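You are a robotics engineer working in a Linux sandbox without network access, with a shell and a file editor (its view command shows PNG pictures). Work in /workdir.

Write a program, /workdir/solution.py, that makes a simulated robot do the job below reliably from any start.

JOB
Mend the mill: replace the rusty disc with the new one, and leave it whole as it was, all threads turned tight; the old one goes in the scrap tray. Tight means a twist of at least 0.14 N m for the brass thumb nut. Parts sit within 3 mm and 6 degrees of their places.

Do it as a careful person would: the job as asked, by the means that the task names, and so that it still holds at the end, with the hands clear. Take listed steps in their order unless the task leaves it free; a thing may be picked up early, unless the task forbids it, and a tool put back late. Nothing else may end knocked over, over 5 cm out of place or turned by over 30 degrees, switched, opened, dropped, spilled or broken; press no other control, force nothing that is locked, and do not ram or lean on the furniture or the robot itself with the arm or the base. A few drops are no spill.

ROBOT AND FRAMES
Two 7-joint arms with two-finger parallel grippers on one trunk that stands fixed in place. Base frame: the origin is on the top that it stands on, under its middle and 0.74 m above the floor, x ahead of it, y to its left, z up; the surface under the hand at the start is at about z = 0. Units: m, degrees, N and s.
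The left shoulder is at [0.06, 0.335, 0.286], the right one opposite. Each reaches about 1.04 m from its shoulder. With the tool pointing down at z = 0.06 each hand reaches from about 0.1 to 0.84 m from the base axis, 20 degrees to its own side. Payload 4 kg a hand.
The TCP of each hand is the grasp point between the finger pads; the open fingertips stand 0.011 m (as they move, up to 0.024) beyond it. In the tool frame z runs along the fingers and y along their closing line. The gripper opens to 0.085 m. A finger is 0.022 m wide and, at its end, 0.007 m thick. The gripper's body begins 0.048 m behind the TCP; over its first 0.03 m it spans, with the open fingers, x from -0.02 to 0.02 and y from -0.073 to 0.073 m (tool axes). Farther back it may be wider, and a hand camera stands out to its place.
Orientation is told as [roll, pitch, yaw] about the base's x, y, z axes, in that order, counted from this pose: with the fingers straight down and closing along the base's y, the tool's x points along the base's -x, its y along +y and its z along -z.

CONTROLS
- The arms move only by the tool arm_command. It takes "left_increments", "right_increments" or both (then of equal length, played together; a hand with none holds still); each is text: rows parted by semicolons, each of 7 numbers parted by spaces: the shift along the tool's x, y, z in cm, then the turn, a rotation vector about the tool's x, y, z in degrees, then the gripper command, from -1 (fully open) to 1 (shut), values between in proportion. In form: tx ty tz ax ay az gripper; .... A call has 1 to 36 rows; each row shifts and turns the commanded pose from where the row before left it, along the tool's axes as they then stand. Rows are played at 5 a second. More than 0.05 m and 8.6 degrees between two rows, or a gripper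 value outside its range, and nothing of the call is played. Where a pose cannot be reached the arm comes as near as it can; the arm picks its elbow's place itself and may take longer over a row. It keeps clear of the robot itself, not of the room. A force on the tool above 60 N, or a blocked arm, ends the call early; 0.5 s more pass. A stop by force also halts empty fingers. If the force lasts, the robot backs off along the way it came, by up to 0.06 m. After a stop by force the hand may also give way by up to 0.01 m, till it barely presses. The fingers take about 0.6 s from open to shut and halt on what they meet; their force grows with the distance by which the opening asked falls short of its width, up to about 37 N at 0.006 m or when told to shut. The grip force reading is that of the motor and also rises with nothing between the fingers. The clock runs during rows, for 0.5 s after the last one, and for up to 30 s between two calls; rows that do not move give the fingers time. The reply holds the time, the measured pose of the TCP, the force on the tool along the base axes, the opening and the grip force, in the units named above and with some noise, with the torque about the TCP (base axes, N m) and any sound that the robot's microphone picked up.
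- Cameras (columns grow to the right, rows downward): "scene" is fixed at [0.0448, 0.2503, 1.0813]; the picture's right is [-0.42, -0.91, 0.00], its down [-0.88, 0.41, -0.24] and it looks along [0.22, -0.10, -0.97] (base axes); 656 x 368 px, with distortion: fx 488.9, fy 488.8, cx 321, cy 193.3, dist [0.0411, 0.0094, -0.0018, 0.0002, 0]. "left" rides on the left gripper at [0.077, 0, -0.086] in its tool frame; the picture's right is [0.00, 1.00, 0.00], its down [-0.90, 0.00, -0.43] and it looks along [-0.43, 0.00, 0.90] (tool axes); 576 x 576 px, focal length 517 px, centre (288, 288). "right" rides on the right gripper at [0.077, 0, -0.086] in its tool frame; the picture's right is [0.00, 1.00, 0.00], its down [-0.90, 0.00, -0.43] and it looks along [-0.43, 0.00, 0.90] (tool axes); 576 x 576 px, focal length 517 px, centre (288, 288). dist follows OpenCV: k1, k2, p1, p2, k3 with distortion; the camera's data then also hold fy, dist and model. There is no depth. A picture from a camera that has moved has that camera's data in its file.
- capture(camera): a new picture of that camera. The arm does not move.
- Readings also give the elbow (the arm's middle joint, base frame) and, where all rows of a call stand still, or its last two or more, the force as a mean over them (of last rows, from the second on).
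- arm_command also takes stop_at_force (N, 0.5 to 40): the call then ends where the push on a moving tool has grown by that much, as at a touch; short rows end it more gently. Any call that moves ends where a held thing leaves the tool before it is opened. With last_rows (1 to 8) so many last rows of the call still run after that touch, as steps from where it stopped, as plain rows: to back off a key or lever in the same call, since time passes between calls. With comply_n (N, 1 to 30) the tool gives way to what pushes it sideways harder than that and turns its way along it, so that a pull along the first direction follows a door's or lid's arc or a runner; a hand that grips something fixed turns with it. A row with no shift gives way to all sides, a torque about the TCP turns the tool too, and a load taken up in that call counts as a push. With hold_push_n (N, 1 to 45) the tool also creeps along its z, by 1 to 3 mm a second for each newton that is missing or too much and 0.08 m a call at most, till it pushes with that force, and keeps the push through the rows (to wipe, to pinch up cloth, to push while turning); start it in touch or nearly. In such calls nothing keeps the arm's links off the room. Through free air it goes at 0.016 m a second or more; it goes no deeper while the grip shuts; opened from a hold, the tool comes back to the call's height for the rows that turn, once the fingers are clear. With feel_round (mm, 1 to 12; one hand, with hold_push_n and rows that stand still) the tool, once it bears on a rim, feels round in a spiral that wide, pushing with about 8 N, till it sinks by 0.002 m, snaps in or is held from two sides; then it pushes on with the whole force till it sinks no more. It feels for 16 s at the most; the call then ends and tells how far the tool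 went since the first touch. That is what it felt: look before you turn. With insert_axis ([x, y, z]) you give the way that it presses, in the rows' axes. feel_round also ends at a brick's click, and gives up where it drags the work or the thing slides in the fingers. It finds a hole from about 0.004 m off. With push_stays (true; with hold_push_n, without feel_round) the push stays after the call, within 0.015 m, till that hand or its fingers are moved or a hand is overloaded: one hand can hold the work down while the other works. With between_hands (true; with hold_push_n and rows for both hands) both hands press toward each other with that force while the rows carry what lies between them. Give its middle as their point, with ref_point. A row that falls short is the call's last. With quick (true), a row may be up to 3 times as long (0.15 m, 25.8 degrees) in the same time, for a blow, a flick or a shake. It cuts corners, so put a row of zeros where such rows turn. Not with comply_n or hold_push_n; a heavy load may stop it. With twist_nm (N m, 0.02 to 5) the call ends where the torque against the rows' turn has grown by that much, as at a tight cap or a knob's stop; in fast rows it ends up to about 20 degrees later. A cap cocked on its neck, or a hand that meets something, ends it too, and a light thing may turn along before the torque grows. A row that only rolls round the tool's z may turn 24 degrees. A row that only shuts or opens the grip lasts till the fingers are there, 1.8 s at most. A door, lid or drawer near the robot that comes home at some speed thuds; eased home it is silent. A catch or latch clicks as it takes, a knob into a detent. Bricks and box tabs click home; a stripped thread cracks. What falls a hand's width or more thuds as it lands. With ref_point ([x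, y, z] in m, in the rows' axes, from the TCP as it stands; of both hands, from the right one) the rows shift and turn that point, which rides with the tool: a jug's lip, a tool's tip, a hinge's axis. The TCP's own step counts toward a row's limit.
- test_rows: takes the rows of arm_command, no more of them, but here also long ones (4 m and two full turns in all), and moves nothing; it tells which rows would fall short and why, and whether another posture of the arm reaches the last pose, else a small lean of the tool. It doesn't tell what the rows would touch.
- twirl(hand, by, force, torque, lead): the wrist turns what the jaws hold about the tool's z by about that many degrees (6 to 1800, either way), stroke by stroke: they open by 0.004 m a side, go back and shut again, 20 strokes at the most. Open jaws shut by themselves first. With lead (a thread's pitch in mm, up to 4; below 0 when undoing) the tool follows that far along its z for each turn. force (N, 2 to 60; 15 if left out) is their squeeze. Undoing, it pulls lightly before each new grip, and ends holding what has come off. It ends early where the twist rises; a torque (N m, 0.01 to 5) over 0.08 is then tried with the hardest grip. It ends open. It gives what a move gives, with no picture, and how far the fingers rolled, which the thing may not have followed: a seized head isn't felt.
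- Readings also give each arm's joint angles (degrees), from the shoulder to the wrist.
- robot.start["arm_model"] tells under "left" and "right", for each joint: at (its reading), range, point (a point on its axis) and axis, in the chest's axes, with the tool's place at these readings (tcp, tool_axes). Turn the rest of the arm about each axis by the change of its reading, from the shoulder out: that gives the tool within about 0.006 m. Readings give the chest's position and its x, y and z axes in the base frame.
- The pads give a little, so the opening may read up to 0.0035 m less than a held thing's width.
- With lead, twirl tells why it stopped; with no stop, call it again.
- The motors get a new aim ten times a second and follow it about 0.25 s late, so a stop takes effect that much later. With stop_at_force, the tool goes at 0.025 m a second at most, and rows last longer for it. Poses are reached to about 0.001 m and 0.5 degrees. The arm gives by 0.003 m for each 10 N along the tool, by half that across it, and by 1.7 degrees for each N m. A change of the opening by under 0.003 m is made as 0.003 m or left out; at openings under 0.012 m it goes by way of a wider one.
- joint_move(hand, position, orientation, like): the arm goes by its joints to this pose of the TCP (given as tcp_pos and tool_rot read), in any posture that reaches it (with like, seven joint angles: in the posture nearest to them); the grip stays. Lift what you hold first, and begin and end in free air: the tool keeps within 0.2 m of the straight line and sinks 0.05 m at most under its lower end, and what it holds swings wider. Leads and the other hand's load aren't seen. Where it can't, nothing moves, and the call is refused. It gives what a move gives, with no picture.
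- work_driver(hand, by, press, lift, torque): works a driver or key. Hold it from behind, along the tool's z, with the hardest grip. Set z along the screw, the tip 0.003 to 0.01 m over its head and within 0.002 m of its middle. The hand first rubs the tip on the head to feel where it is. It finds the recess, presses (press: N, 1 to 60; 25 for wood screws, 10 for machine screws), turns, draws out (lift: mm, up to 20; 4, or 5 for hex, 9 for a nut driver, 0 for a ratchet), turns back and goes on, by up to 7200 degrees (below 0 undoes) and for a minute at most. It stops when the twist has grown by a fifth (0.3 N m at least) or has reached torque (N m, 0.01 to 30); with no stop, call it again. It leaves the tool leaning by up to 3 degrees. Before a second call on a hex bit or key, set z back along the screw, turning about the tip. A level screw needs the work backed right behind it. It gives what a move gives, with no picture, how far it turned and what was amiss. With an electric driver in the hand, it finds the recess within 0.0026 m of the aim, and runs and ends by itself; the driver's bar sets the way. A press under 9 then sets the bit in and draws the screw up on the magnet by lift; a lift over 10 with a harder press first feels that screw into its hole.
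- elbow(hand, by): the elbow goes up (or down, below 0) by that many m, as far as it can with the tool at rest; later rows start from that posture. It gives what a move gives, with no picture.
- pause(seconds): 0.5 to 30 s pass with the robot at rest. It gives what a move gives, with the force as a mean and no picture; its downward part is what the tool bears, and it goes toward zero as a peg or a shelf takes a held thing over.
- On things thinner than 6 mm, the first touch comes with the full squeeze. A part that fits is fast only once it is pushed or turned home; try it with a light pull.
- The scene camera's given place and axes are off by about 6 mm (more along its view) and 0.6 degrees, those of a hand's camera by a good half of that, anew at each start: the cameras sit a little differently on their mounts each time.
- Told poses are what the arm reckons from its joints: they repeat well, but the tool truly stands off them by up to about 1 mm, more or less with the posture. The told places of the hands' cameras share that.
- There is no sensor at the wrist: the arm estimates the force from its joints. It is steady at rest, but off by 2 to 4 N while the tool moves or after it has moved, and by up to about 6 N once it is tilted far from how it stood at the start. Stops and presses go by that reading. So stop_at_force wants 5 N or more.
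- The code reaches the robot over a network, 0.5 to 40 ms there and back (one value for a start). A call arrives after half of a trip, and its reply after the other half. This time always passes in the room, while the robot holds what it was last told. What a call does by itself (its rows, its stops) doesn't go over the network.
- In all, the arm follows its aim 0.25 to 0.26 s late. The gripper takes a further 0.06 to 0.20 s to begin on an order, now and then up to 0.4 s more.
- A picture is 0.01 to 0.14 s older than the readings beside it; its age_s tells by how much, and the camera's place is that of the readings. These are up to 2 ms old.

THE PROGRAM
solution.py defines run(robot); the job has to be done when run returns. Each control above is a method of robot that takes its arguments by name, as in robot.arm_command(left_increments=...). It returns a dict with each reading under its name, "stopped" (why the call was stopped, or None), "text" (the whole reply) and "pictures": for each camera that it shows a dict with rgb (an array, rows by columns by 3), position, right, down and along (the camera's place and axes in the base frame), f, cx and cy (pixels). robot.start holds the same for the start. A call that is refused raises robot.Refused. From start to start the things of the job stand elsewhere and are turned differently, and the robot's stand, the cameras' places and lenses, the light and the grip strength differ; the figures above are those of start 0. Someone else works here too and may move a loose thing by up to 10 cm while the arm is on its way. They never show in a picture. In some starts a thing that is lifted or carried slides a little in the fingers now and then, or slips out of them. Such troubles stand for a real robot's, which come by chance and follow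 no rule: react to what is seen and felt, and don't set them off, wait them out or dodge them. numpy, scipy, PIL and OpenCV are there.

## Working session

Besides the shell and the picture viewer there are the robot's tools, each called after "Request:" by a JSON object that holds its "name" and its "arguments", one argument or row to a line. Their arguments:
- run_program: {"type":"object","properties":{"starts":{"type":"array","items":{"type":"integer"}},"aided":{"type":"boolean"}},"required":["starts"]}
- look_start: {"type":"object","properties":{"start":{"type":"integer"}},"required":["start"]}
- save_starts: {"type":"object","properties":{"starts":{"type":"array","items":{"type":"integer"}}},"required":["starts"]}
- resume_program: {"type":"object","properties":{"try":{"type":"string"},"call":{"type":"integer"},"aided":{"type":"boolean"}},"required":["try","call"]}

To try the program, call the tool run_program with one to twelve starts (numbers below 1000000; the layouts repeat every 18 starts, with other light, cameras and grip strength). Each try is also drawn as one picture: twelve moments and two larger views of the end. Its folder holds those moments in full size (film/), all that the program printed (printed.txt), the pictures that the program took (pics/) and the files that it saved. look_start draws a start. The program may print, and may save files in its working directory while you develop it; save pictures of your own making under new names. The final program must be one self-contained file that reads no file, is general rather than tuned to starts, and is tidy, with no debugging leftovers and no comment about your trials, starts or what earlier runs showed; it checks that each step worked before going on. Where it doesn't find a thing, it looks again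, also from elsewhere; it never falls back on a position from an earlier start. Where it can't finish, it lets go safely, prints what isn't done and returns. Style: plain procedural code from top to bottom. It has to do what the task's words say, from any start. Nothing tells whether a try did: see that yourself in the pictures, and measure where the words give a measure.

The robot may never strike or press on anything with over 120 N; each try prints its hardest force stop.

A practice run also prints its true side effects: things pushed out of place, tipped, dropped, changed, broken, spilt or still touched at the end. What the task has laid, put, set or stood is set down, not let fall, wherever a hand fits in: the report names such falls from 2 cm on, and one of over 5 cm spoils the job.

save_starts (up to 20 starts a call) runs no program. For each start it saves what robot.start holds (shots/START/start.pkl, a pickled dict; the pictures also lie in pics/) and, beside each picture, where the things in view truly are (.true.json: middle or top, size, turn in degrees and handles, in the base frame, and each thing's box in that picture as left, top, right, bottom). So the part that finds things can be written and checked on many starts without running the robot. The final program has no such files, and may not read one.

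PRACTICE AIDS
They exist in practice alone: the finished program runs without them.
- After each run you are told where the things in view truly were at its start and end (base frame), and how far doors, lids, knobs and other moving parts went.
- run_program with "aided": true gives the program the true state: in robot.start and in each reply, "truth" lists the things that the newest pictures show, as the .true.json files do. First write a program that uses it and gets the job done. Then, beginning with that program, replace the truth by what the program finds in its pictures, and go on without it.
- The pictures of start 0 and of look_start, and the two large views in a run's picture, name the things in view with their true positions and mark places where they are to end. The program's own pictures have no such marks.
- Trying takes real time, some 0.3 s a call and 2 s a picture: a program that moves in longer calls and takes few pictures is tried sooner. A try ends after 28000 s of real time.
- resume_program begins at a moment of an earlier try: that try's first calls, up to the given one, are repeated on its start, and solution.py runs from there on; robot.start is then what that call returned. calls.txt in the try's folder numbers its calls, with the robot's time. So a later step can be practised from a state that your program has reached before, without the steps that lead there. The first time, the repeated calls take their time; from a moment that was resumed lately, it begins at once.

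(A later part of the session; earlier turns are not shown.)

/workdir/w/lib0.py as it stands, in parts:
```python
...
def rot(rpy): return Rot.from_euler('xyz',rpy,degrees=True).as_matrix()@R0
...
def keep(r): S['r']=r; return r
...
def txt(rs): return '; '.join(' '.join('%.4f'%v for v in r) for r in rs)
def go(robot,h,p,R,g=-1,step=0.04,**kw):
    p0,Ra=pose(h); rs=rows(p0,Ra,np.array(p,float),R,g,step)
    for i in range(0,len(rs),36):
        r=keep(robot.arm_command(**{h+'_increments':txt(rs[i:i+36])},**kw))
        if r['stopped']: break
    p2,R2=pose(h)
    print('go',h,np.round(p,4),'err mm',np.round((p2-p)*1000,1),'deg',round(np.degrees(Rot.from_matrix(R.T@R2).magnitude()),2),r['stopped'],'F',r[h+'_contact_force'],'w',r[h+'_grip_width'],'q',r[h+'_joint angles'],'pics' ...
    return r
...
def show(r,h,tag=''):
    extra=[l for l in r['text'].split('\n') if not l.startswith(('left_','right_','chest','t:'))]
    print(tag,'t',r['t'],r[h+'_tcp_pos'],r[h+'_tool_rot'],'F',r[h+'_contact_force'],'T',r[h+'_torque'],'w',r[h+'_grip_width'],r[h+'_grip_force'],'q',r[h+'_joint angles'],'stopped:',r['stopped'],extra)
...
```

```bash
cd /workdir; d=$(ls -d runs/* | tail -1); grep -v "new disc\|rusty" $d/printed.txt | cut -c1-220
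```

```text
 t 242.9 [0.2658, 0.2216, 0.1444] [1.4, -0.2, -4.7] F [-1.7, 0.8, 0.7] T [-0.2, -0.08, -0.13] w 0.0451 0.0 q [-94.4, -59.9, -65.6, 135.4, -51.8, 82.7, -121.0] stopped: None ['fingers rolled: -360.0', 'strokes: 3']
go left [0.266  0.2225 0.1435] err mm [ 0.2  0.5 -0.4] deg 0.3 None F [-0.7, -0.2, 1.1] w 0.0451 q [-95.7, -58.5, -66.2, 136.0, -52.2, 82.1, -119.0] pics []
grip t 244.7 [0.2663, 0.2223, 0.1433] [-0.2, -0.2, -5.2] F [-1.2, -2.1, 2.1] T [-0.11, -0.12, -0.05] w 0.0301 33.1 q [-95.7, -58.5, -66.2, 136.0, -52.2, 82.2, -119.0] stopped: None ["left joints allow a turn about the to
    food mill bowl [0.274, 0.267, 0.059] -95.0 0 [0.0, 0.118] {}
    mill crank [0.265, 0.209, 0.098] -95.0 3 [0.052, 0.144] {}
    brass thumb nut [0.266, 0.222, 0.123] -95.0 0 [0.114, 0.132] {}
go left [0.266  0.2225 0.1445] err mm [-0.2  0.  -0.3] deg 0.33 None F [0.2, -0.8, 1.6] w 0.0301 q [-95.8, -58.6, -66.2, 135.6, -51.9, 82.6, -119.7] pics []
 t 246.6 [0.2658, 0.2225, 0.1441] [-0.1, 0.1, -4.7] F [0.5, -0.8, 1.6] T [-0.22, -0.14, 0.08] w 0.0301 33.2 q [-95.8, -58.6, -66.2, 135.7, -51.9, 82.6, -119.7] stopped: None []
    food mill bowl [0.274, 0.267, 0.059] -95.0 0 [0.0, 0.118] {}
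    mill crank [0.265, 0.209, 0.098] -95.0 3 [0.052, 0.144] {}
    brass thumb nut [0.266, 0.223, 0.124] -94.0 0 [0.115, 0.133] {}
go left [0.266  0.2225 0.1455] err mm [-0.4  0.   0.5] deg 0.5 None F [-1.8, 1.0, -0.5] w 0.0301 q [-95.1, -58.8, -65.7, 135.5, -51.6, 82.6, -119.8] pics []
 t 248.4 [0.2659, 0.2224, 0.146] [0.4, -0.1, -5.2] F [-1.8, 1.0, -0.5] T [-0.12, -0.06, -0.1] w 0.0301 33.4 q [-95.1, -58.7, -65.7, 135.4, -51.6, 82.6, -119.8] stopped: None []
    food mill bowl [0.274, 0.267, 0.059] -95.0 0 [0.0, 0.118] {}
    mill crank [0.265, 0.209, 0.098] -95.0 3 [0.051, 0.144] {}
    brass thumb nut [0.266, 0.223, 0.126] -95.0 1 [0.117, 0.135] {}
go left [0.266  0.2225 0.1465] err mm [ 0.3  0.8 -0.3] deg 0.33 None F [-1.8, 1.6, -1.0] w 0.0301 q [-95.8, -58.4, -65.9, 135.4, -51.6, 82.7, -119.7] pics []
 t 250.2 [0.2662, 0.2232, 0.1461] [-0.1, 0.1, -4.7] F [-1.7, 1.7, -0.8] T [-0.27, -0.19, -0.07] w 0.0301 32.8 q [-95.8, -58.4, -65.9, 135.5, -51.6, 82.7, -119.7] stopped: None []
    food mill bowl [0.274, 0.267, 0.059] -95.0 0 [0.0, 0.118] {}
    mill crank [0.265, 0.209, 0.098] -95.0 3 [0.051, 0.144] {}
    brass thumb nut [0.266, 0.223, 0.126] -94.0 0 [0.117, 0.135] {}
go left [0.266  0.2225 0.1475] err mm [-0.5 -0.2  0.3] deg 0.33 None F [-2.4, 2.3, -2.0] w 0.0301 q [-95.3, -58.2, -65.7, 135.3, -51.3, 82.8, -119.7] pics []
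 t 252.0 [0.2655, 0.2224, 0.1476] [-0.1, 0.1, -5.2] F [-2.5, 2.3, -2.0] T [-0.36, -0.16, -0.1] w 0.0301 33.1 q [-95.4, -58.2, -65.7, 135.3, -51.3, 82.8, -119.7] stopped: None []
    food mill bowl [0.274, 0.267, 0.059] -95.0 0 [0.0, 0.118] {}
    mill crank [0.265, 0.209, 0.098] -95.0 3 [0.051, 0.144] {}
    brass thumb nut [0.266, 0.222, 0.128] -95.0 0 [0.119, 0.137] {}
go left [0.266  0.2225 0.1435] err mm [0.3 0.1 0.4] deg 0.3 None F [-2.0, 2.7, -1.7] w 0.0301 q [-95.9, -58.4, -66.4, 135.7, -52.0, 82.4, -119.2] pics []
turn t 253.7 [0.2665, 0.2226, 0.1434] [0.0, 0.1, 9.9] F [-1.4, 0.9, 0.1] T [-0.03, -0.12, -0.11] w 0.0301 33.0 q [-97.4, -61.9, -64.0, 135.7, -52.5, 86.2, -131.6] stopped: None ["left joints allow a turn about the tool's
    food mill bowl [0.274, 0.267, 0.059] -95.0 0 [0.0, 0.118] {}
    mill crank [0.265, 0.209, 0.098] -95.0 3 [0.051, 0.144] {}
    brass thumb nut [0.266, 0.223, 0.123] -80.0 0 [0.114, 0.132] {}
turn t 254.7 [0.2665, 0.2226, 0.1444] [0.1, 0.0, 25.0] F [-1.3, -0.9, 0.0] T [0.1, -0.08, 0.05] w 0.0301 33.4 q [-98.8, -65.1, -61.4, 135.6, -52.7, 90.1, -144.1] stopped: None ["left joints allow a turn about the tool's 
    food mill bowl [0.274, 0.267, 0.059] -95.0 0 [0.0, 0.118] {}
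    mill crank [0.265, 0.209, 0.098] -95.0 3 [0.051, 0.144] {}
    brass thumb nut [0.266, 0.222, 0.124] -64.0 0 [0.115, 0.133] {}
turn t 255.7 [0.2663, 0.2224, 0.1438] [0.2, -0.1, 40.0] F [-0.5, 0.9, -1.9] T [-0.17, -0.05, -0.01] w 0.0301 33.1 q [-100.4, -68.4, -58.9, 135.6, -52.8, 94.0, -156.5] stopped: None ["left joints allow a turn about the to
    food mill bowl [0.274, 0.267, 0.059] -95.0 0 [0.0, 0.118] {}
    mill crank [0.265, 0.209, 0.098] -95.0 3 [0.051, 0.144] {}
    brass thumb nut [0.266, 0.222, 0.124] -50.0 0 [0.114, 0.133] {}
turn t 256.6 [0.2663, 0.2224, 0.1442] [0.3, -0.2, 55.1] F [-1.6, 0.9, -1.2] T [-0.06, -0.1, -0.03] w 0.0301 33.1 q [-102.3, -71.5, -56.4, 135.6, -52.6, 97.9, -168.8] stopped: None ["left joints allow a turn about the too
    food mill bowl [0.274, 0.267, 0.059] -95.0 0 [0.0, 0.118] {}
    mill crank [0.265, 0.209, 0.098] -95.0 3 [0.051, 0.144] {}
    brass thumb nut [0.266, 0.222, 0.124] -35.0 0 [0.115, 0.133] {}
turn t 257.6 [0.2666, 0.2227, 0.1443] [0.2, 0.0, 70.0] F [-0.9, 1.9, 1.1] T [-0.32, 0.02, -0.03] w 0.0301 33.2 q [-108.4, -79.4, -49.0, 135.7, -51.3, 108.6, -175.3] stopped: None ["left joints allow a turn about the tool
    food mill bowl [0.274, 0.267, 0.059] -95.0 0 [0.0, 0.118] {}
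    mill crank [0.265, 0.209, 0.098] -95.0 3 [0.051, 0.144] {}
    brass thumb nut [0.267, 0.222, 0.124] -20.0 1 [0.115, 0.133] {}
turn t 258.6 [0.2663, 0.2229, 0.1443] [0.2, 0.2, 78.3] F [-0.7, -2.3, 0.0] T [-0.12, 0.11, -0.04] w 0.0301 33.5 q [-114.6, -85.7, -42.0, 135.9, -48.6, 117.6, -175.3] stopped: None ['left hand out of reach, approached as 
    food mill bowl [0.274, 0.267, 0.059] -95.0 0 [0.0, 0.118] {}
    mill crank [0.265, 0.209, 0.098] -95.0 3 [0.051, 0.144] {}
    brass thumb nut [0.266, 0.223, 0.124] -11.0 1 [0.115, 0.134] {}
go left [0.2663 0.2229 0.1463] err mm [0.1 0.2 0.3] deg 0.2 None F [-1.0, -0.1, 0.0] w 0.0301 q [-114.4, -85.5, -41.8, 135.7, -48.3, 117.6, -175.4] pics []
 t 260.4 [0.2663, 0.223, 0.1466] [0.2, 0.0, 78.3] F [-1.0, -0.1, -0.1] T [-0.07, -0.09, -0.06] w 0.0301 32.9 q [-114.4, -85.5, -41.8, 135.7, -48.3, 117.6, -175.4] stopped: None []
    food mill bowl [0.274, 0.267, 0.059] -95.0 0 [0.0, 0.118] {}
    mill crank [0.265, 0.209, 0.098] -95.0 3 [0.051, 0.144] {}
    brass thumb nut [0.266, 0.223, 0.126] -11.0 1 [0.117, 0.136] {}
go left [0.2663 0.2229 0.1483] err mm [0.  0.2 0.1] deg 0.2 None F [-1.4, 0.4, 0.7] w 0.0301 q [-114.4, -85.2, -41.6, 135.5, -48.1, 117.6, -175.5] pics []
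 t 262.2 [0.2662, 0.2231, 0.1482] [0.2, 0.0, 78.3] F [-1.4, 0.4, 0.7] T [-0.12, -0.07, -0.16] w 0.0301 32.6 q [-114.4, -85.2, -41.6, 135.5, -48.1, 117.6, -175.5] stopped: None []
    food mill bowl [0.274, 0.267, 0.059] -95.0 0 [0.0, 0.118] {}
    mill crank [0.265, 0.209, 0.098] -95.0 3 [0.051, 0.144] {}
    brass thumb nut [0.266, 0.223, 0.128] -11.0 1 [0.119, 0.137] {}
go left [0.2663 0.2229 0.1503] err mm [-0.2  0.3  0.2] deg 0.2 None F [-2.6, 0.6, 0.2] w 0.0301 q [-114.4, -84.9, -41.4, 135.3, -47.8, 117.6, -175.5] pics []
 t 264.0 [0.2661, 0.2232, 0.1504] [0.2, 0.0, 78.3] F [-2.6, 0.6, 0.2] T [-0.18, -0.31, -0.21] w 0.0301 32.8 q [-114.4, -85.0, -41.4, 135.3, -47.8, 117.6, -175.5] stopped: None []
    food mill bowl [0.274, 0.267, 0.059] -95.0 0 [0.0, 0.118] {}
    mill crank [0.265, 0.209, 0.098] -95.0 3 [0.051, 0.144] {}
    brass thumb nut [0.266, 0.223, 0.13] -11.0 1 [0.121, 0.14] {}
go left [0.2663 0.2229 0.1523] err mm [-0.1  0.3 -0.1] deg 0.57 None F [-3.5, 1.2, -1.6] w 0.0301 q [-114.6, -84.1, -41.4, 135.5, -47.6, 117.4, -175.0] pics []
 t 265.9 [0.2662, 0.2233, 0.152] [-0.2, 0.6, 78.3] F [-3.5, 1.2, -1.6] T [-0.29, -0.47, -0.08] w 0.0301 33.6 q [-114.6, -84.2, -41.4, 135.5, -47.7, 117.4, -175.0] stopped: None []
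    food mill bowl [0.274, 0.267, 0.059] -95.0 0 [0.0, 0.118] {}
    mill crank [0.265, 0.209, 0.098] -95.0 3 [0.051, 0.144] {}
    brass thumb nut [0.266, 0.223, 0.132] -11.0 1 [0.123, 0.141] {}
```

```bash
cd /workdir && cat > w/e4.py <<'E'
def run(robot):
    keep(robot.start); h='right'
    go(robot,'left',[0.3,0.6,0.3],rot([0,0,0]))
    go(robot,h,[0.265,0.231,0.25],rot([0,0,-100]))
    def cmd(rs,**k): return keep(robot.arm_command(**{h+'_increments':txt(rs)},**k))
    show(keep(robot.pause(seconds=0.5)),h,'pause')
    for i in range(2): show(cmd([[0]*6+[-1]]),h,'zero')
    for i in range(5): show(cmd([[0.03,0,0,0,0,0,-1]]),h,'x+.3')
    for i in range(5): show(cmd([[-0.03,0,0,0,0,0,-1]]),h,'x-.3')
    for i in range(3): show(cmd([[0,0,0.03,0,0,0,-1]]),h,'z+.3')
    show(cmd([[0,0,0,0,0,24,-1]]*6),h,'roll')
    show(keep(robot.pause(seconds=0.5)),h,'pause')
    for k in range(2):
        show(cmd([[0,0,0,0,0,-24,-1]]*12),h,'roll')
        show(keep(robot.pause(seconds=0.5)),h,'pause')
        show(cmd([[0,0,0,0,0,24,-1]]*12),h,'roll')
    try: show(cmd([[0,0,-0.008,0,0,-24,-1]]*12),h,'roll+z')
    except robot.Refused as e: print('refused',e)
    try: show(cmd([[0,0,0.008,0,0,24,-1]]*12,quick=True),h,'roll+z quick')
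    except robot.Refused as e: print('refused',e)
    for k in range(6): show(cmd([[0,0,0,0,0,-8,-1]]*6),h,'slow')
    r=robot.test_rows(right_increments='0 0 -60 0 0 0 -1'); print(r)
    r=robot.test_rows(right_increments='0 0 -1 0 0 0 -1'); print(r)
E
cat w/lib0.py w/e4.py > solution.py
```

```text
(no output)
```

Request:
{"name": "run_program", "arguments": {
  "starts": [0]
}}

```text
start 0: the program ran to its end; ended at 64 s after 36 calls; force stops 0; side effects: none; picture: runs/006_start0/film.png
truly, at the start (base frame, m): food mill bowl middle [0.274, 0.275, 0.059], turned -95.0 degrees; new disc middle [0.348, 0.004, 0.025], turned 13.0 degrees; mill crank middle [0.264, 0.218, 0.098], turned -95.0 degrees; brass thumb nut middle [0.265, 0.231, 0.116], turned -95.0 degrees; rusty disc middle [0.265, 0.231, 0.075], turned -95.0 degrees; scrap tray top [0.31, -0.18, 0.004], turned -90.0 degrees; crank rest middle [0.32, 0.495, 0.03], turned -90.0 degrees; leaflet middle [0.596, 0.288, 0.133], turned -98.0 degrees; scrap tray middle [0.31, -0.18, 0.011], turned -90.0 degrees
truly, at the end (base frame, m): food mill bowl middle [0.274, 0.275, 0.059], turned -95.0 degrees; new disc middle [0.348, 0.004, 0.025], turned 13.0 degrees; mill crank middle [0.264, 0.218, 0.098], turned -95.0 degrees; brass thumb nut middle [0.265, 0.231, 0.116], turned -95.0 degrees; rusty disc middle [0.265, 0.231, 0.075], turned -95.0 degrees; crank rest middle [0.32, 0.495, 0.03], turned -90.0 degrees; leaflet middle [0.596, 0.288, 0.133], turned -98.0 degrees
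 -39.9, 91.3, -111.9] stopped: None ["right joints allow a turn about the tool's z of: [70.0, -320.0]"]
roll+z t 48.3 [0.2649, 0.231, 0.2504] [0.1, -0.2, 44.3] F [1.4, -0.7, 1.2] T [0.05, 0.2, 0.01] w 0.0851 0.1 q [48.4, 54.4, -63.5, 52.9, 46.9, 93.3, 130.2] stopped: None ["right joints allow a turn about the tool's z of: [330.0, -50.0]"]
roll+z quick t 53.2 [0.2642, 0.2315, 0.2493] [-0.3, -0.1, 115.8] F [2.0, -0.4, 1.0] T [-0.02, 0.32, 0.13] w 0.0851 0.0 q [93.6, 51.3, 63.3, 55.9, -44.3, 93.2, -110.0] stopped: None ["right joints allow a turn about the tool's z of: [70.0, -310.0]"]
slow t 54.9 [0.265, 0.2307, 0.2486] [0.0, -0.1, 164.1] F [1.0, 0.4, 0.4] T [-0.25, 0.16, -0.08] w 0.0851 0.1 q [90.8, 48.8, 54.1, 55.4, -37.7, 90.7, -64.9] stopped: None ["right joints allow a turn about the tool's z of: [120.0, -270.0]"]
slow t 56.6 [0.2658, 0.2305, 0.2483] [0.0, 0.0, -147.9] F [2.0, -0.4, -0.3] T [-0.07, 0.28, -0.05] w 0.0851 0.1 q [87.9, 46.5, 44.7, 55.5, -30.8, 87.9, -20.3] stopped: None ["right joints allow a turn about the tool's z of: [170.0, -220.0]"]
slow t 58.4 [0.2655, 0.231, 0.2492] [0.0, 0.0, -99.8] F [1.0, 0.0, 0.3] T [-0.21, 0.03, 0.08] w 0.0851 0.1 q [84.1, 44.7, 34.6, 55.0, -23.6, 86.1, 23.8] stopped: None ["right joints allow a turn about the tool's z of: [210.0, -170.0]"]
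slow t 60.1 [0.2646, 0.2313, 0.2489] [0.1, 0.0, -51.9] F [0.1, 0.5, 0.2] T [-0.21, 0.01, 0.11] w 0.0851 0.0 q [80.2, 43.3, 24.3, 55.0, -16.4, 84.4, 67.6] stopped: None ["right joints allow a turn about the tool's z of: [260.0, -120.0]"]
slow t 61.8 [0.2648, 0.2309, 0.249] [0.2, -0.1, -4.0] F [1.2, 1.0, 0.7] T [-0.15, 0.13, 0.0] w 0.0851 0.1 q [75.9, 42.5, 14.2, 55.0, -9.6, 83.3, 111.7] stopped: None ["right joints allow a turn about the tool's z of: [310.0, -70.0]"]
slow t 63.5 [0.2657, 0.2307, 0.249] [-0.1, -0.1, 44.1] F [1.0, -0.5, 1.3] T [-0.06, 0.1, -0.08] w 0.0851 0.1 q [71.4, 42.6, 3.7, 54.2, -2.3, 83.3, 155.7] stopped: None ["right joints allow a turn about the tool's z of: [360.0, -30.0]"]
{'stopped': None, 'text': 'right hand would fall short: row 1 (row 1: joint 6 at its end (1 is at the shoulder); short by 0.449 m and 0.0 degrees; no clear posture reaches the last pose from here)', 'right hand would fall short': 'row 1 (row 1: joint 6 at its end (1 is at the shoulder); short by 0.449 m and 0.0 degrees; no clear posture reaches the last pose from here)', 'pictures': {}}
{'stopped': None, 'text': 'every row is in reach', 'every row is in reach': '', 'pictures': {}}
```

```bash
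cd /workdir; d=$(ls -d runs/* | tail -1); sed 's/"right joints allow a turn about the tool.s z of://; s/stopped: None//' $d/printed.txt | cut -c1-260
```

```text
go left [0.3 0.6 0.3] err mm [-0.1 -0.3 -0.1] deg 0.1 None F [-1.8, 1.4, -0.9] w 0.0851 q [-20.7, 8.6, 32.6, 99.8, -4.8, 73.0, -125.5] pics []
go right [0.265 0.231 0.25 ] err mm [ 0.2  0.  -0.4] deg 0.46 None F [0.7, -0.2, 0.7] w 0.0851 q [76.5, 43.2, 15.7, 53.8, -10.5, 84.6, 16.0] pics []
pause t 6.5 [0.2651, 0.2308, 0.2501] [0.0, -0.2, -99.9] F [0.7, 0.3, 0.7] T [-0.19, 0.12, 0.12] w 0.0851 0.1 q [76.4, 43.0, 15.6, 54.0, -10.5, 84.4, 16.3]  []
zero t 7.2 [0.2651, 0.2308, 0.2501] [0.0, -0.2, -99.9] F [0.8, 0.5, 0.8] T [-0.21, 0.14, 0.1] w 0.0851 0.0 q [76.4, 43.0, 15.6, 54.0, -10.5, 84.4, 16.3]  [ [210.0, -180.0]"]
zero t 7.9 [0.2651, 0.2308, 0.25] [0.0, -0.2, -99.9] F [0.7, 0.2, 1.0] T [-0.15, 0.15, 0.1] w 0.0851 0.1 q [76.4, 43.0, 15.6, 54.0, -10.5, 84.4, 16.3]  [ [210.0, -180.0]"]
x+.3 t 8.7 [0.2651, 0.2308, 0.25] [0.0, -0.2, -99.9] F [0.6, 0.3, 0.7] T [-0.18, 0.12, 0.1] w 0.0851 0.0 q [76.4, 43.0, 15.6, 54.0, -10.5, 84.4, 16.3]  [ [210.0, -180.0]"]
x+.3 t 9.4 [0.2656, 0.2318, 0.2498] [0.0, -0.3, -99.9] F [1.1, 0.6, 0.1] T [-0.21, 0.14, 0.17] w 0.0851 0.1 q [76.4, 43.2, 15.5, 53.7, -10.5, 84.6, 16.2]  [ [210.0, -180.0]"]
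x+.3 t 10.1 [0.2656, 0.2319, 0.2498] [0.0, -0.2, -99.9] F [1.3, 0.4, 0.0] T [-0.18, 0.19, 0.15] w 0.0851 0.1 q [76.4, 43.1, 15.5, 53.7, -10.5, 84.5, 16.2]  [ [210.0, -180.0]"]
x+.3 t 10.9 [0.2656, 0.2319, 0.2499] [0.0, -0.2, -99.9] F [1.2, 0.5, 0.0] T [-0.18, 0.17, 0.17] w 0.0851 0.0 q [76.4, 43.1, 15.5, 53.7, -10.5, 84.5, 16.2]  [ [210.0, -180.0]"]
x+.3 t 11.6 [0.2656, 0.2319, 0.2499] [0.0, -0.2, -99.9] F [1.1, 0.6, -0.1] T [-0.2, 0.15, 0.15] w 0.0851 0.1 q [76.4, 43.1, 15.5, 53.7, -10.5, 84.5, 16.2]  [ [210.0, -180.0]"]
x-.3 t 12.3 [0.2656, 0.2319, 0.2499] [0.0, -0.2, -99.9] F [1.3, 0.6, 0.1] T [-0.2, 0.19, 0.16] w 0.0851 0.0 q [76.4, 43.1, 15.5, 53.7, -10.5, 84.5, 16.2]  [ [210.0, -180.0]"]
x-.3 t 13.1 [0.2656, 0.2319, 0.2499] [0.0, -0.2, -99.9] F [1.2, 0.5, 0.0] T [-0.2, 0.18, 0.17] w 0.0851 0.1 q [76.4, 43.1, 15.5, 53.7, -10.5, 84.5, 16.2]  [ [210.0, -180.0]"]
x-.3 t 13.8 [0.2656, 0.2319, 0.2499] [0.0, -0.2, -99.9] F [1.0, 0.7, 0.0] T [-0.24, 0.15, 0.16] w 0.0851 0.1 q [76.4, 43.1, 15.5, 53.7, -10.5, 84.5, 16.2]  [ [210.0, -180.0]"]
x-.3 t 14.5 [0.2652, 0.231, 0.2497] [0.0, -0.2, -99.9] F [1.3, 0.3, 0.5] T [-0.11, 0.24, 0.09] w 0.0851 0.1 q [76.4, 43.0, 15.5, 54.0, -10.5, 84.4, 16.2]  [ [210.0, -180.0]"]
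x-.3 t 15.2 [0.2652, 0.2309, 0.2497] [0.0, -0.2, -99.9] F [1.5, 0.4, 0.6] T [-0.12, 0.27, 0.09] w 0.0851 0.0 q [76.4, 43.0, 15.5, 54.0, -10.5, 84.4, 16.2]  [ [210.0, -180.0]"]
z+.3 t 16.0 [0.2652, 0.2309, 0.2496] [0.0, -0.2, -99.9] F [1.4, 0.4, 0.5] T [-0.13, 0.27, 0.09] w 0.0851 0.0 q [76.4, 43.0, 15.5, 54.0, -10.5, 84.4, 16.2]  [ [210.0, -180.0]"]
z+.3 t 16.7 [0.2649, 0.231, 0.2489] [0.0, -0.2, -99.9] F [1.4, 0.3, 1.4] T [-0.06, 0.21, 0.12] w 0.0851 0.2 q [76.4, 43.0, 15.5, 54.2, -10.5, 84.2, 16.3]  [ [210.0, -180.0]"]
z+.3 t 17.4 [0.2649, 0.231, 0.2487] [0.0, -0.2, -99.9] F [1.6, 0.1, 1.5] T [-0.03, 0.23, 0.13] w 0.0851 0.1 q [76.4, 43.0, 15.5, 54.2, -10.5, 84.2, 16.3]  [ [210.0, -180.0]"]
roll t 20.3 [0.2654, 0.231, 0.2496] [-0.3, 0.2, 116.0] F [1.6, -0.5, 0.6] T [-0.01, 0.27, 0.02] w 0.0851 0.0 q [93.5, 51.2, 62.9, 55.7, -43.8, 93.1, -110.0]  [ [70.0, -310.0]"]
pause t 21.4 [0.265, 0.2307, 0.2487] [-0.3, 0.1, 116.3] F [1.7, -0.3, 1.1] T [0.01, 0.29, 0.04] w 0.0851 0.1 q [93.5, 51.2, 62.8, 55.8, -43.8, 93.1, -109.7]  []
roll t 26.4 [0.266, 0.2308, 0.2486] [0.1, 0.0, 44.1] F [2.0, 0.3, 0.4] T [-0.12, 0.33, 0.08] w 0.0851 0.1 q [50.0, 52.1, -55.7, 52.9, 40.6, 90.9, 132.9]  [ [340.0, -50.0]"]
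pause t 27.4 [0.2651, 0.231, 0.2487] [0.0, 0.0, 43.9] F [1.7, 0.5, 0.9] T [-0.15, 0.27, 0.07] w 0.0851 0.0 q [50.1, 52.0, -55.5, 52.8, 40.5, 90.9, 132.7]  []
roll t 32.5 [0.2651, 0.2312, 0.2486] [-0.3, 0.1, 115.9] F [1.4, 0.8, 2.5] T [-0.24, 0.18, 0.07] w 0.0851 0.1 q [93.9, 51.9, 64.6, 55.8, -45.2, 93.7, -109.5]  [ [70.0, -310.0]"]
roll t 37.3 [0.2651, 0.2309, 0.2485] [0.0, 0.0, 44.1] F [1.2, 0.8, 1.1] T [-0.24, 0.2, 0.05] w 0.0851 0.0 q [48.9, 54.0, -61.5, 52.7, 45.4, 92.9, 130.8]  [ [340.0, -50.0]"]
pause t 38.4 [0.265, 0.2309, 0.249] [0.0, 0.0, 43.8] F [1.1, 0.8, 1.0] T [-0.26, 0.17, 0.06] w 0.0851 0.1 q [48.9, 53.9, -61.3, 52.7, 45.2, 92.9, 130.6]  []
roll t 43.4 [0.265, 0.2311, 0.249] [-0.2, -0.1, 115.9] F [0.6, 1.3, 1.0] T [-0.38, 0.05, 0.06] w 0.0851 0.0 q [92.0, 49.6, 57.4, 55.8, -39.9, 91.3, -111.9]  [ [70.0, -320.0]"]
roll+z t 48.3 [0.2649, 0.231, 0.2504] [0.1, -0.2, 44.3] F [1.4, -0.7, 1.2] T [0.05, 0.2, 0.01] w 0.0851 0.1 q [48.4, 54.4, -63.5, 52.9, 46.9, 93.3, 130.2]  [ [330.0, -50.0]"]
roll+z quick t 53.2 [0.2642, 0.2315, 0.2493] [-0.3, -0.1, 115.8] F [2.0, -0.4, 1.0] T [-0.02, 0.32, 0.13] w 0.0851 0.0 q [93.6, 51.3, 63.3, 55.9, -44.3, 93.2, -110.0]  [ [70.0, -310.0]"]
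slow t 54.9 [0.265, 0.2307, 0.2486] [0.0, -0.1, 164.1] F [1.0, 0.4, 0.4] T [-0.25, 0.16, -0.08] w 0.0851 0.1 q [90.8, 48.8, 54.1, 55.4, -37.7, 90.7, -64.9]  [ [120.0, -270.0]"]
slow t 56.6 [0.2658, 0.2305, 0.2483] [0.0, 0.0, -147.9] F [2.0, -0.4, -0.3] T [-0.07, 0.28, -0.05] w 0.0851 0.1 q [87.9, 46.5, 44.7, 55.5, -30.8, 87.9, -20.3]  [ [170.0, -220.0]"]
slow t 58.4 [0.2655, 0.231, 0.2492] [0.0, 0.0, -99.8] F [1.0, 0.0, 0.3] T [-0.21, 0.03, 0.08] w 0.0851 0.1 q [84.1, 44.7, 34.6, 55.0, -23.6, 86.1, 23.8]  [ [210.0, -170.0]"]
slow t 60.1 [0.2646, 0.2313, 0.2489] [0.1, 0.0, -51.9] F [0.1, 0.5, 0.2] T [-0.21, 0.01, 0.11] w 0.0851 0.0 q [80.2, 43.3, 24.3, 55.0, -16.4, 84.4, 67.6]  [ [260.0, -120.0]"]
slow t 61.8 [0.2648, 0.2309, 0.249] [0.2, -0.1, -4.0] F [1.2, 1.0, 0.7] T [-0.15, 0.13, 0.0] w 0.0851 0.1 q [75.9, 42.5, 14.2, 55.0, -9.6, 83.3, 111.7]  [ [310.0, -70.0]"]
slow t 63.5 [0.2657, 0.2307, 0.249] [-0.1, -0.1, 44.1] F [1.0, -0.5, 1.3] T [-0.06, 0.1, -0.08] w 0.0851 0.1 q [71.4, 42.6, 3.7, 54.2, -2.3, 83.3, 155.7]  [ [360.0, -30.0]"]
{'stopped': None, 'text': 'right hand would fall short: row 1 (row 1: joint 6 at its end (1 is at the shoulder); short by 0.449 m and 0.0 degrees; no clear posture reaches the last pose from here)', 'right hand would fall short': 'row 1 (row 1: joint 6 at its 
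{'stopped': None, 'text': 'every row is in reach', 'every row is in reach': '', 'pictures': {}}
```

```bash
cd /workdir && cat > w/lib1.py <<'E'
import numpy as np, cv2, json, pickle, math
from scipy.spatial.transform import Rotation as Rot
DOWN=np.diag([-1.,1,-1])
SHOULDER={'left':np.array([0.06,0.335,0.286]),'right':np.array([0.06,-0.335,0.286])}
S={'aim':{},'jaw':{}}
def Rz(a): return Rot.from_euler('z',a,degrees=True).as_matrix()
def frame(yaw,tilt=(0,0)): return Rot.from_rotvec([tilt[0],tilt[1],0],degrees=True).as_matrix()@Rz(yaw)@DOWN
def split(R,near):
    z=R[:,2]; ax=np.cross([0,0,-1.],z); s=np.linalg.norm(ax)
    t=ax/s*np.degrees(np.arctan2(s,-z[2])) if s>1e-9 else np.zeros(3)
    M=Rot.from_rotvec(-t,degrees=True).as_matrix()@R@DOWN
    yaw=np.degrees(np.arctan2(M[1,0],M[0,0]))
    return near+(yaw-near+180)%360-180,t[:2]
def pose(h):
    r=S['r']; return np.array(r[h+'_tcp_pos'],float), Rot.from_euler('xyz',r[h+'_tool_rot'],degrees=True).as_matrix()@DOWN
def az(h,p): return np.degrees(np.arctan2(p[1]-SHOULDER[h][1],p[0]-SHOULDER[h][0]))
def sync(h):
    p,R=pose(h)
    q7=S['r'][h+'_joint angles'][6]*(1 if h=='right' else -1)
    S['aim'][h]=(p,*split(R,az(h,p)-180+q7))
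def begin(robot):
    S['robot']=robot; S['r']=robot.start
    for h in SHOULDER:
        sync(h); S['jaw'][h]=gc(robot.start[h+'_grip_width']-(0.01 if robot.start[h+'_grip_force']>10 else 0))
def gc(w): return float(np.clip(1-2*w/0.085,-1,1))
def txt(rs): return '; '.join(' '.join('%.4f'%v for v in r) for r in rs)
def show(h,tag=''):
    r=S['r']
    extra=[l for l in r['text'].split('\n') if not l.startswith(('left_','right_','chest','t:')) and 'joints allow' not in l]
    print(tag,h[0],'t',r['t'],r[h+'_tcp_pos'],r[h+'_tool_rot'],'F',r[h+'_contact_force'],'T',r[h+'_torque'][2],'w',r[h+'_grip_width'],r[h+'_grip_force'],'q',[int(q) for q in r[h+'_joint angles']],r['stopped'] or '',extra or '')
def play(h,rs,**kw):
    for i in range(0,len(rs),36):
        S['r']=S['robot'].arm_command(**{h+'_increments':txt(rs[i:i+36])},**kw)
        if S['r']['stopped']: break
    return S['r']
def move(h,p=None,yaw=None,tilt=None,w=None,step=0.04,astep=8,tag='move',**kw):
    p0,y0,t0=S['aim'][h]
    p=p0 if p is None else np.array(p,float); yaw=y0 if yaw is None else yaw; tilt=t0 if tilt is None else np.array(tilt,float)
    if w is not None: S['jaw'][h]=gc(w)
    n=max(1,int(np.ceil(max(np.linalg.norm(p-p0)/step,np.hypot(yaw-y0,np.linalg.norm(tilt-t0))/astep)-1e-6)))
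    rs=[];Ra=frame(y0,t0)
    for i in range(1,n+1):
        Rb=frame(y0+(yaw-y0)*i/n,t0+(tilt-t0)*i/n)
        rs.append([*(Ra.T@(p-p0)/n*100),*Rot.from_matrix(Ra.T@Rb).as_rotvec(degrees=True),S['jaw'][h]]); Ra=Rb
    r=play(h,rs,**kw); S['aim'][h]=(p,yaw,tilt)
    pm,Rm=pose(h)
    if r['stopped'] or 'hold_push_n' in kw or np.linalg.norm(pm-p)>0.0015: sync(h)
    if tag: show(h,tag+' err%s'%np.round((pm-p)*1000,1))
    return r
def jaws(h,w,tag='jaws'):
    S['jaw'][h]=gc(w); r=play(h,[[0]*6+[gc(w)]])
    if tag: show(h,tag)
    return r
def up(h,dz,**kw): return move(h,S['aim'][h][0]+[0,0,dz],**kw)
T={}
def truth(cam='scene',names=()):
    r=S['robot'].capture(camera=cam)
    for t in r['truth']:
        if 'centre' in t: T[t['name']]=t
        if t['name'] in names and 'centre' in t: print('   ',t['name'],t['centre'],t['yaw'],t['tilt'],t['foot_top_z'])
    return r
def xy(n): return np.array(T[n]['centre'][:2])
def P(q,z): return np.array([q[0],q[1],z])
E
cat > w/e5.py <<'E'
NUT,BOWL,CRANK,OLD,NEW='brass thumb nut','food mill bowl','mill crank','rusty disc','new disc'
def run(robot):
    begin(robot)
    for t in robot.start['truth']:
        if 'centre' in t: T[t['name']]=t
    h='right'
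    move('left',[0.3,0.6,0.3],-90)
    n=xy(NUT); mid=az(h,n)-180
    move(h,P(n,0.22),mid-120,(0,0),w=0.044); truth(h)
    move(h,P(n,0.136),step=0.015); truth(h,[NUT,BOWL])
    z=0.136
    for k in range(9):
        jaws(h,0.02,None); z+=0.00125*240/360
        move(h,P(n,z),mid+120,astep=12,tag='turn'); truth(h,[NUT,BOWL])
        if k==8: break
        jaws(h,0.042,None); move(h,None,mid-120,astep=24,tag=None)
    up(h,0.015,step=0.003); truth(h,[NUT,BOWL])
    up(h,0.05); truth(h,[NUT,BOWL])
    spot=np.array([0.17,0.03])
    move(h,P(spot,0.2),az(h,spot)-180); move(h,P(spot,0.05)); truth(h,[NUT])
    move(h,P(spot,0.02),stop_at_force=6,step=0.002); truth(h,[NUT])
    jaws(h,0.05); up(h,0.1); truth(h,[NUT])
    move(h,[0.3,-0.15,0.3])
    h='left'; n=xy(OLD); cy=T[CRANK]['yaw']
    move(h,P(n,0.22),cy-180,(0,0),w=0.044); truth(h,[CRANK,OLD])
    move(h,P(n,0.11),step=0.015); truth(h,[CRANK,OLD])
    jaws(h,0.015); truth(h,[CRANK,OLD])
    up(h,0.07,step=0.008); truth(h,[CRANK,OLD,BOWL])
    peg=xy('crank rest')
    move(h,P(peg,0.19),-180,step=0.025); truth(h,[CRANK])
    move(h,P(peg,0.125),step=0.02); truth(h,[CRANK])
    move(h,P(peg,0.06),stop_at_force=6,step=0.004); truth(h,[CRANK,'crank rest'])
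    jaws(h,0.044); truth(h,[CRANK]); up(h,0.11); truth(h,[CRANK])
    move(h,[0.3,0.55,0.3])
    h='right'
    move(h,P(n,0.22),mid,(0,0),w=0.04); truth(h,[OLD])
    move(h,P(n,0.10),step=0.015); truth(h,[OLD])
    jaws(h,0.008); up(h,0.085,step=0.008); truth(h,[OLD,BOWL])
    tray=xy('scrap tray')
    move(h,P(tray,0.18),az(h,tray)-180,step=0.025); truth(h,[OLD]); move(h,P(tray,0.07))
    move(h,P(tray,0.04),stop_at_force=6,step=0.003); jaws(h,0.04); up(h,0.1); truth(h,[OLD])
    move(h,P(n,0.25),mid); truth(h,[BOWL]);  move(h,P(n,0.17)); truth(h,[BOWL]); move(h,P(n,0.25))
E
cat w/lib1.py w/e5.py > solution.py
```

```text
(no output)
```

Request:
{"name": "run_program", "arguments": {
  "starts": [0],
  "aided": true
}}

```text
start 0: the program ran to its end; ended at 168 s after 99 calls; force stops 1, the hardest at 82 N; side effects: none; picture: runs/007_start0/film.png
truly, at the start (base frame, m): food mill bowl middle [0.274, 0.275, 0.059], turned -95.0 degrees; new disc middle [0.348, 0.004, 0.025], turned 13.0 degrees; mill crank middle [0.264, 0.218, 0.098], turned -95.0 degrees; brass thumb nut middle [0.265, 0.231, 0.116], turned -95.0 degrees; rusty disc middle [0.265, 0.231, 0.075], turned -95.0 degrees; scrap tray top [0.31, -0.18, 0.004], turned -90.0 degrees; crank rest middle [0.32, 0.495, 0.03], turned -90.0 degrees; leaflet middle [0.596, 0.288, 0.133], turned -98.0 degrees; scrap tray middle [0.31, -0.18, 0.011], turned -90.0 degrees
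truly, at the end (base frame, m): food mill bowl middle [0.202, -0.001, 0.059], turned 147.0 degrees; new disc middle [0.348, 0.004, 0.025], turned 13.0 degrees; mill crank middle [0.334, 0.495, 0.057], turned 0.0 degrees; brass thumb nut middle [0.344, -0.16, 0.016], turned 147.0 degrees; rusty disc middle [0.309, -0.18, 0.029], turned 100.0 degrees; scrap tray top [0.31, -0.18, 0.004], turned -90.0 degrees; crank rest middle [0.32, 0.495, 0.03], turned -90.0 degrees; scrap tray middle [0.31, -0.18, 0.011], turned -90.0 degrees; leaflet middle [0.596, 0.288, 0.133], turned -98.0 degrees
[116, 39, 63, 118, -46, 51, 44]  ['stops so far: 1, the hardest at 82 N']
move err[-0.3  0.3  0.1] r t 154.2 [0.1677, 0.0273, 0.1851] [0.0, 0.0, -109.7] F [2.4, 0.3, -2.2] T 0.12 w 0.0171 34.1 q [124, 32, 74, 112, -35, 63, 36]  ['stops so far: 1, the hardest at 82 N']
    food mill bowl [0.202, -0.001, 0.059] 147.0 0 [0.0, 0.118]
    rusty disc [0.168, 0.027, 0.16] 146.0 0 [0.135, 0.186]
move err[-1.2  0.1 -0.7] r t 157.0 [0.3088, -0.1799, 0.1793] [0.2, 0.1, -148.2] F [2.2, 0.4, -1.0] T 0.08 w 0.0171 34.3 q [96, 24, 87, 126, -30, 56, 40]  ['stops so far: 1, the hardest at 82 N']
    rusty disc [0.309, -0.18, 0.154] 107.0 0 [0.129, 0.18]
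move err[-0.4  0.8 -0.8] r t 158.2 [0.3096, -0.1792, 0.0692] [-0.1, 0.0, -148.2] F [1.9, -0.3, -0.8] T 0.05 w 0.0168 32.0 q [75, 36, 62, 135, -54, 40, 60]  ['stops so far: 1, the hardest at 82 N']
move err[-1.3  0.9 16.5] r t 160.0 [0.3087, -0.1791, 0.0565] [-0.1, 0.0, -148.1] F [0.7, 0.9, -0.8] T 0.11 w 0.0168 31.7 q [73, 37, 59, 135, -57, 38, 63] stopped in row 6 (right hand): the force on the tool changed by as much as was asked; the commanded pose now lies on the row's line, as far along as the tool got ['stops so far: 1, the hardest at 82 N', "stopped in row 6 (right hand): the force on the tool changed by as much as was asked; the commanded pose now lies on the row's line, as far along as the tool got"]
jaws r t 161.2 [0.3095, -0.1795, 0.0562] [-0.1, 0.0, -148.1] F [0.8, 0.8, 0.3] T 0.19 w 0.0399 0.0 q [72, 37, 59, 135, -57, 38, 63]  ['stops so far: 1, the hardest at 82 N']
move err[0.5 0.5 0.1] r t 162.3 [0.3092, -0.1786, 0.1566] [-0.1, 0.1, -148.1] F [1.9, 0.6, -1.0] T 0.02 w 0.0399 0.1 q [91, 26, 81, 128, -33, 52, 43]  ['stops so far: 1, the hardest at 82 N']
    rusty disc [0.309, -0.18, 0.029] 100.0 0 [0.004, 0.054]
move err[ 1.1  0.7 -0.5] r t 165.0 [0.1691, 0.0277, 0.2495] [-0.1, -0.2, -110.1] F [2.6, 0.3, 0.7] T 0.1 w 0.0399 0.1 q [128, 27, 80, 105, -28, 72, 29]  ['stops so far: 1, the hardest at 82 N']
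    food mill bowl [0.202, -0.001, 0.059] 147.0 0 [0.0, 0.118]
move err[ 1.   1.  -0.1] r t 166.7 [0.169, 0.028, 0.1699] [-0.1, -0.2, -110.0] F [2.3, -0.1, -0.2] T 0.07 w 0.0399 0.1 q [122, 33, 72, 113, -36, 61, 37]  ['stops so far: 1, the hardest at 82 N']
    food mill bowl [0.202, -0.001, 0.059] 147.0 0 [0.0, 0.118]
move err[ 1.2  0.5 -0.4] r t 167.7 [0.1692, 0.0275, 0.2496] [-0.1, 0.0, -110.1] F [2.2, 0.2, 0.4] T -0.07 w 0.0399 0.1 q [128, 27, 80, 105, -28, 72, 29]  ['stops so far: 1, the hardest at 82 N']
```

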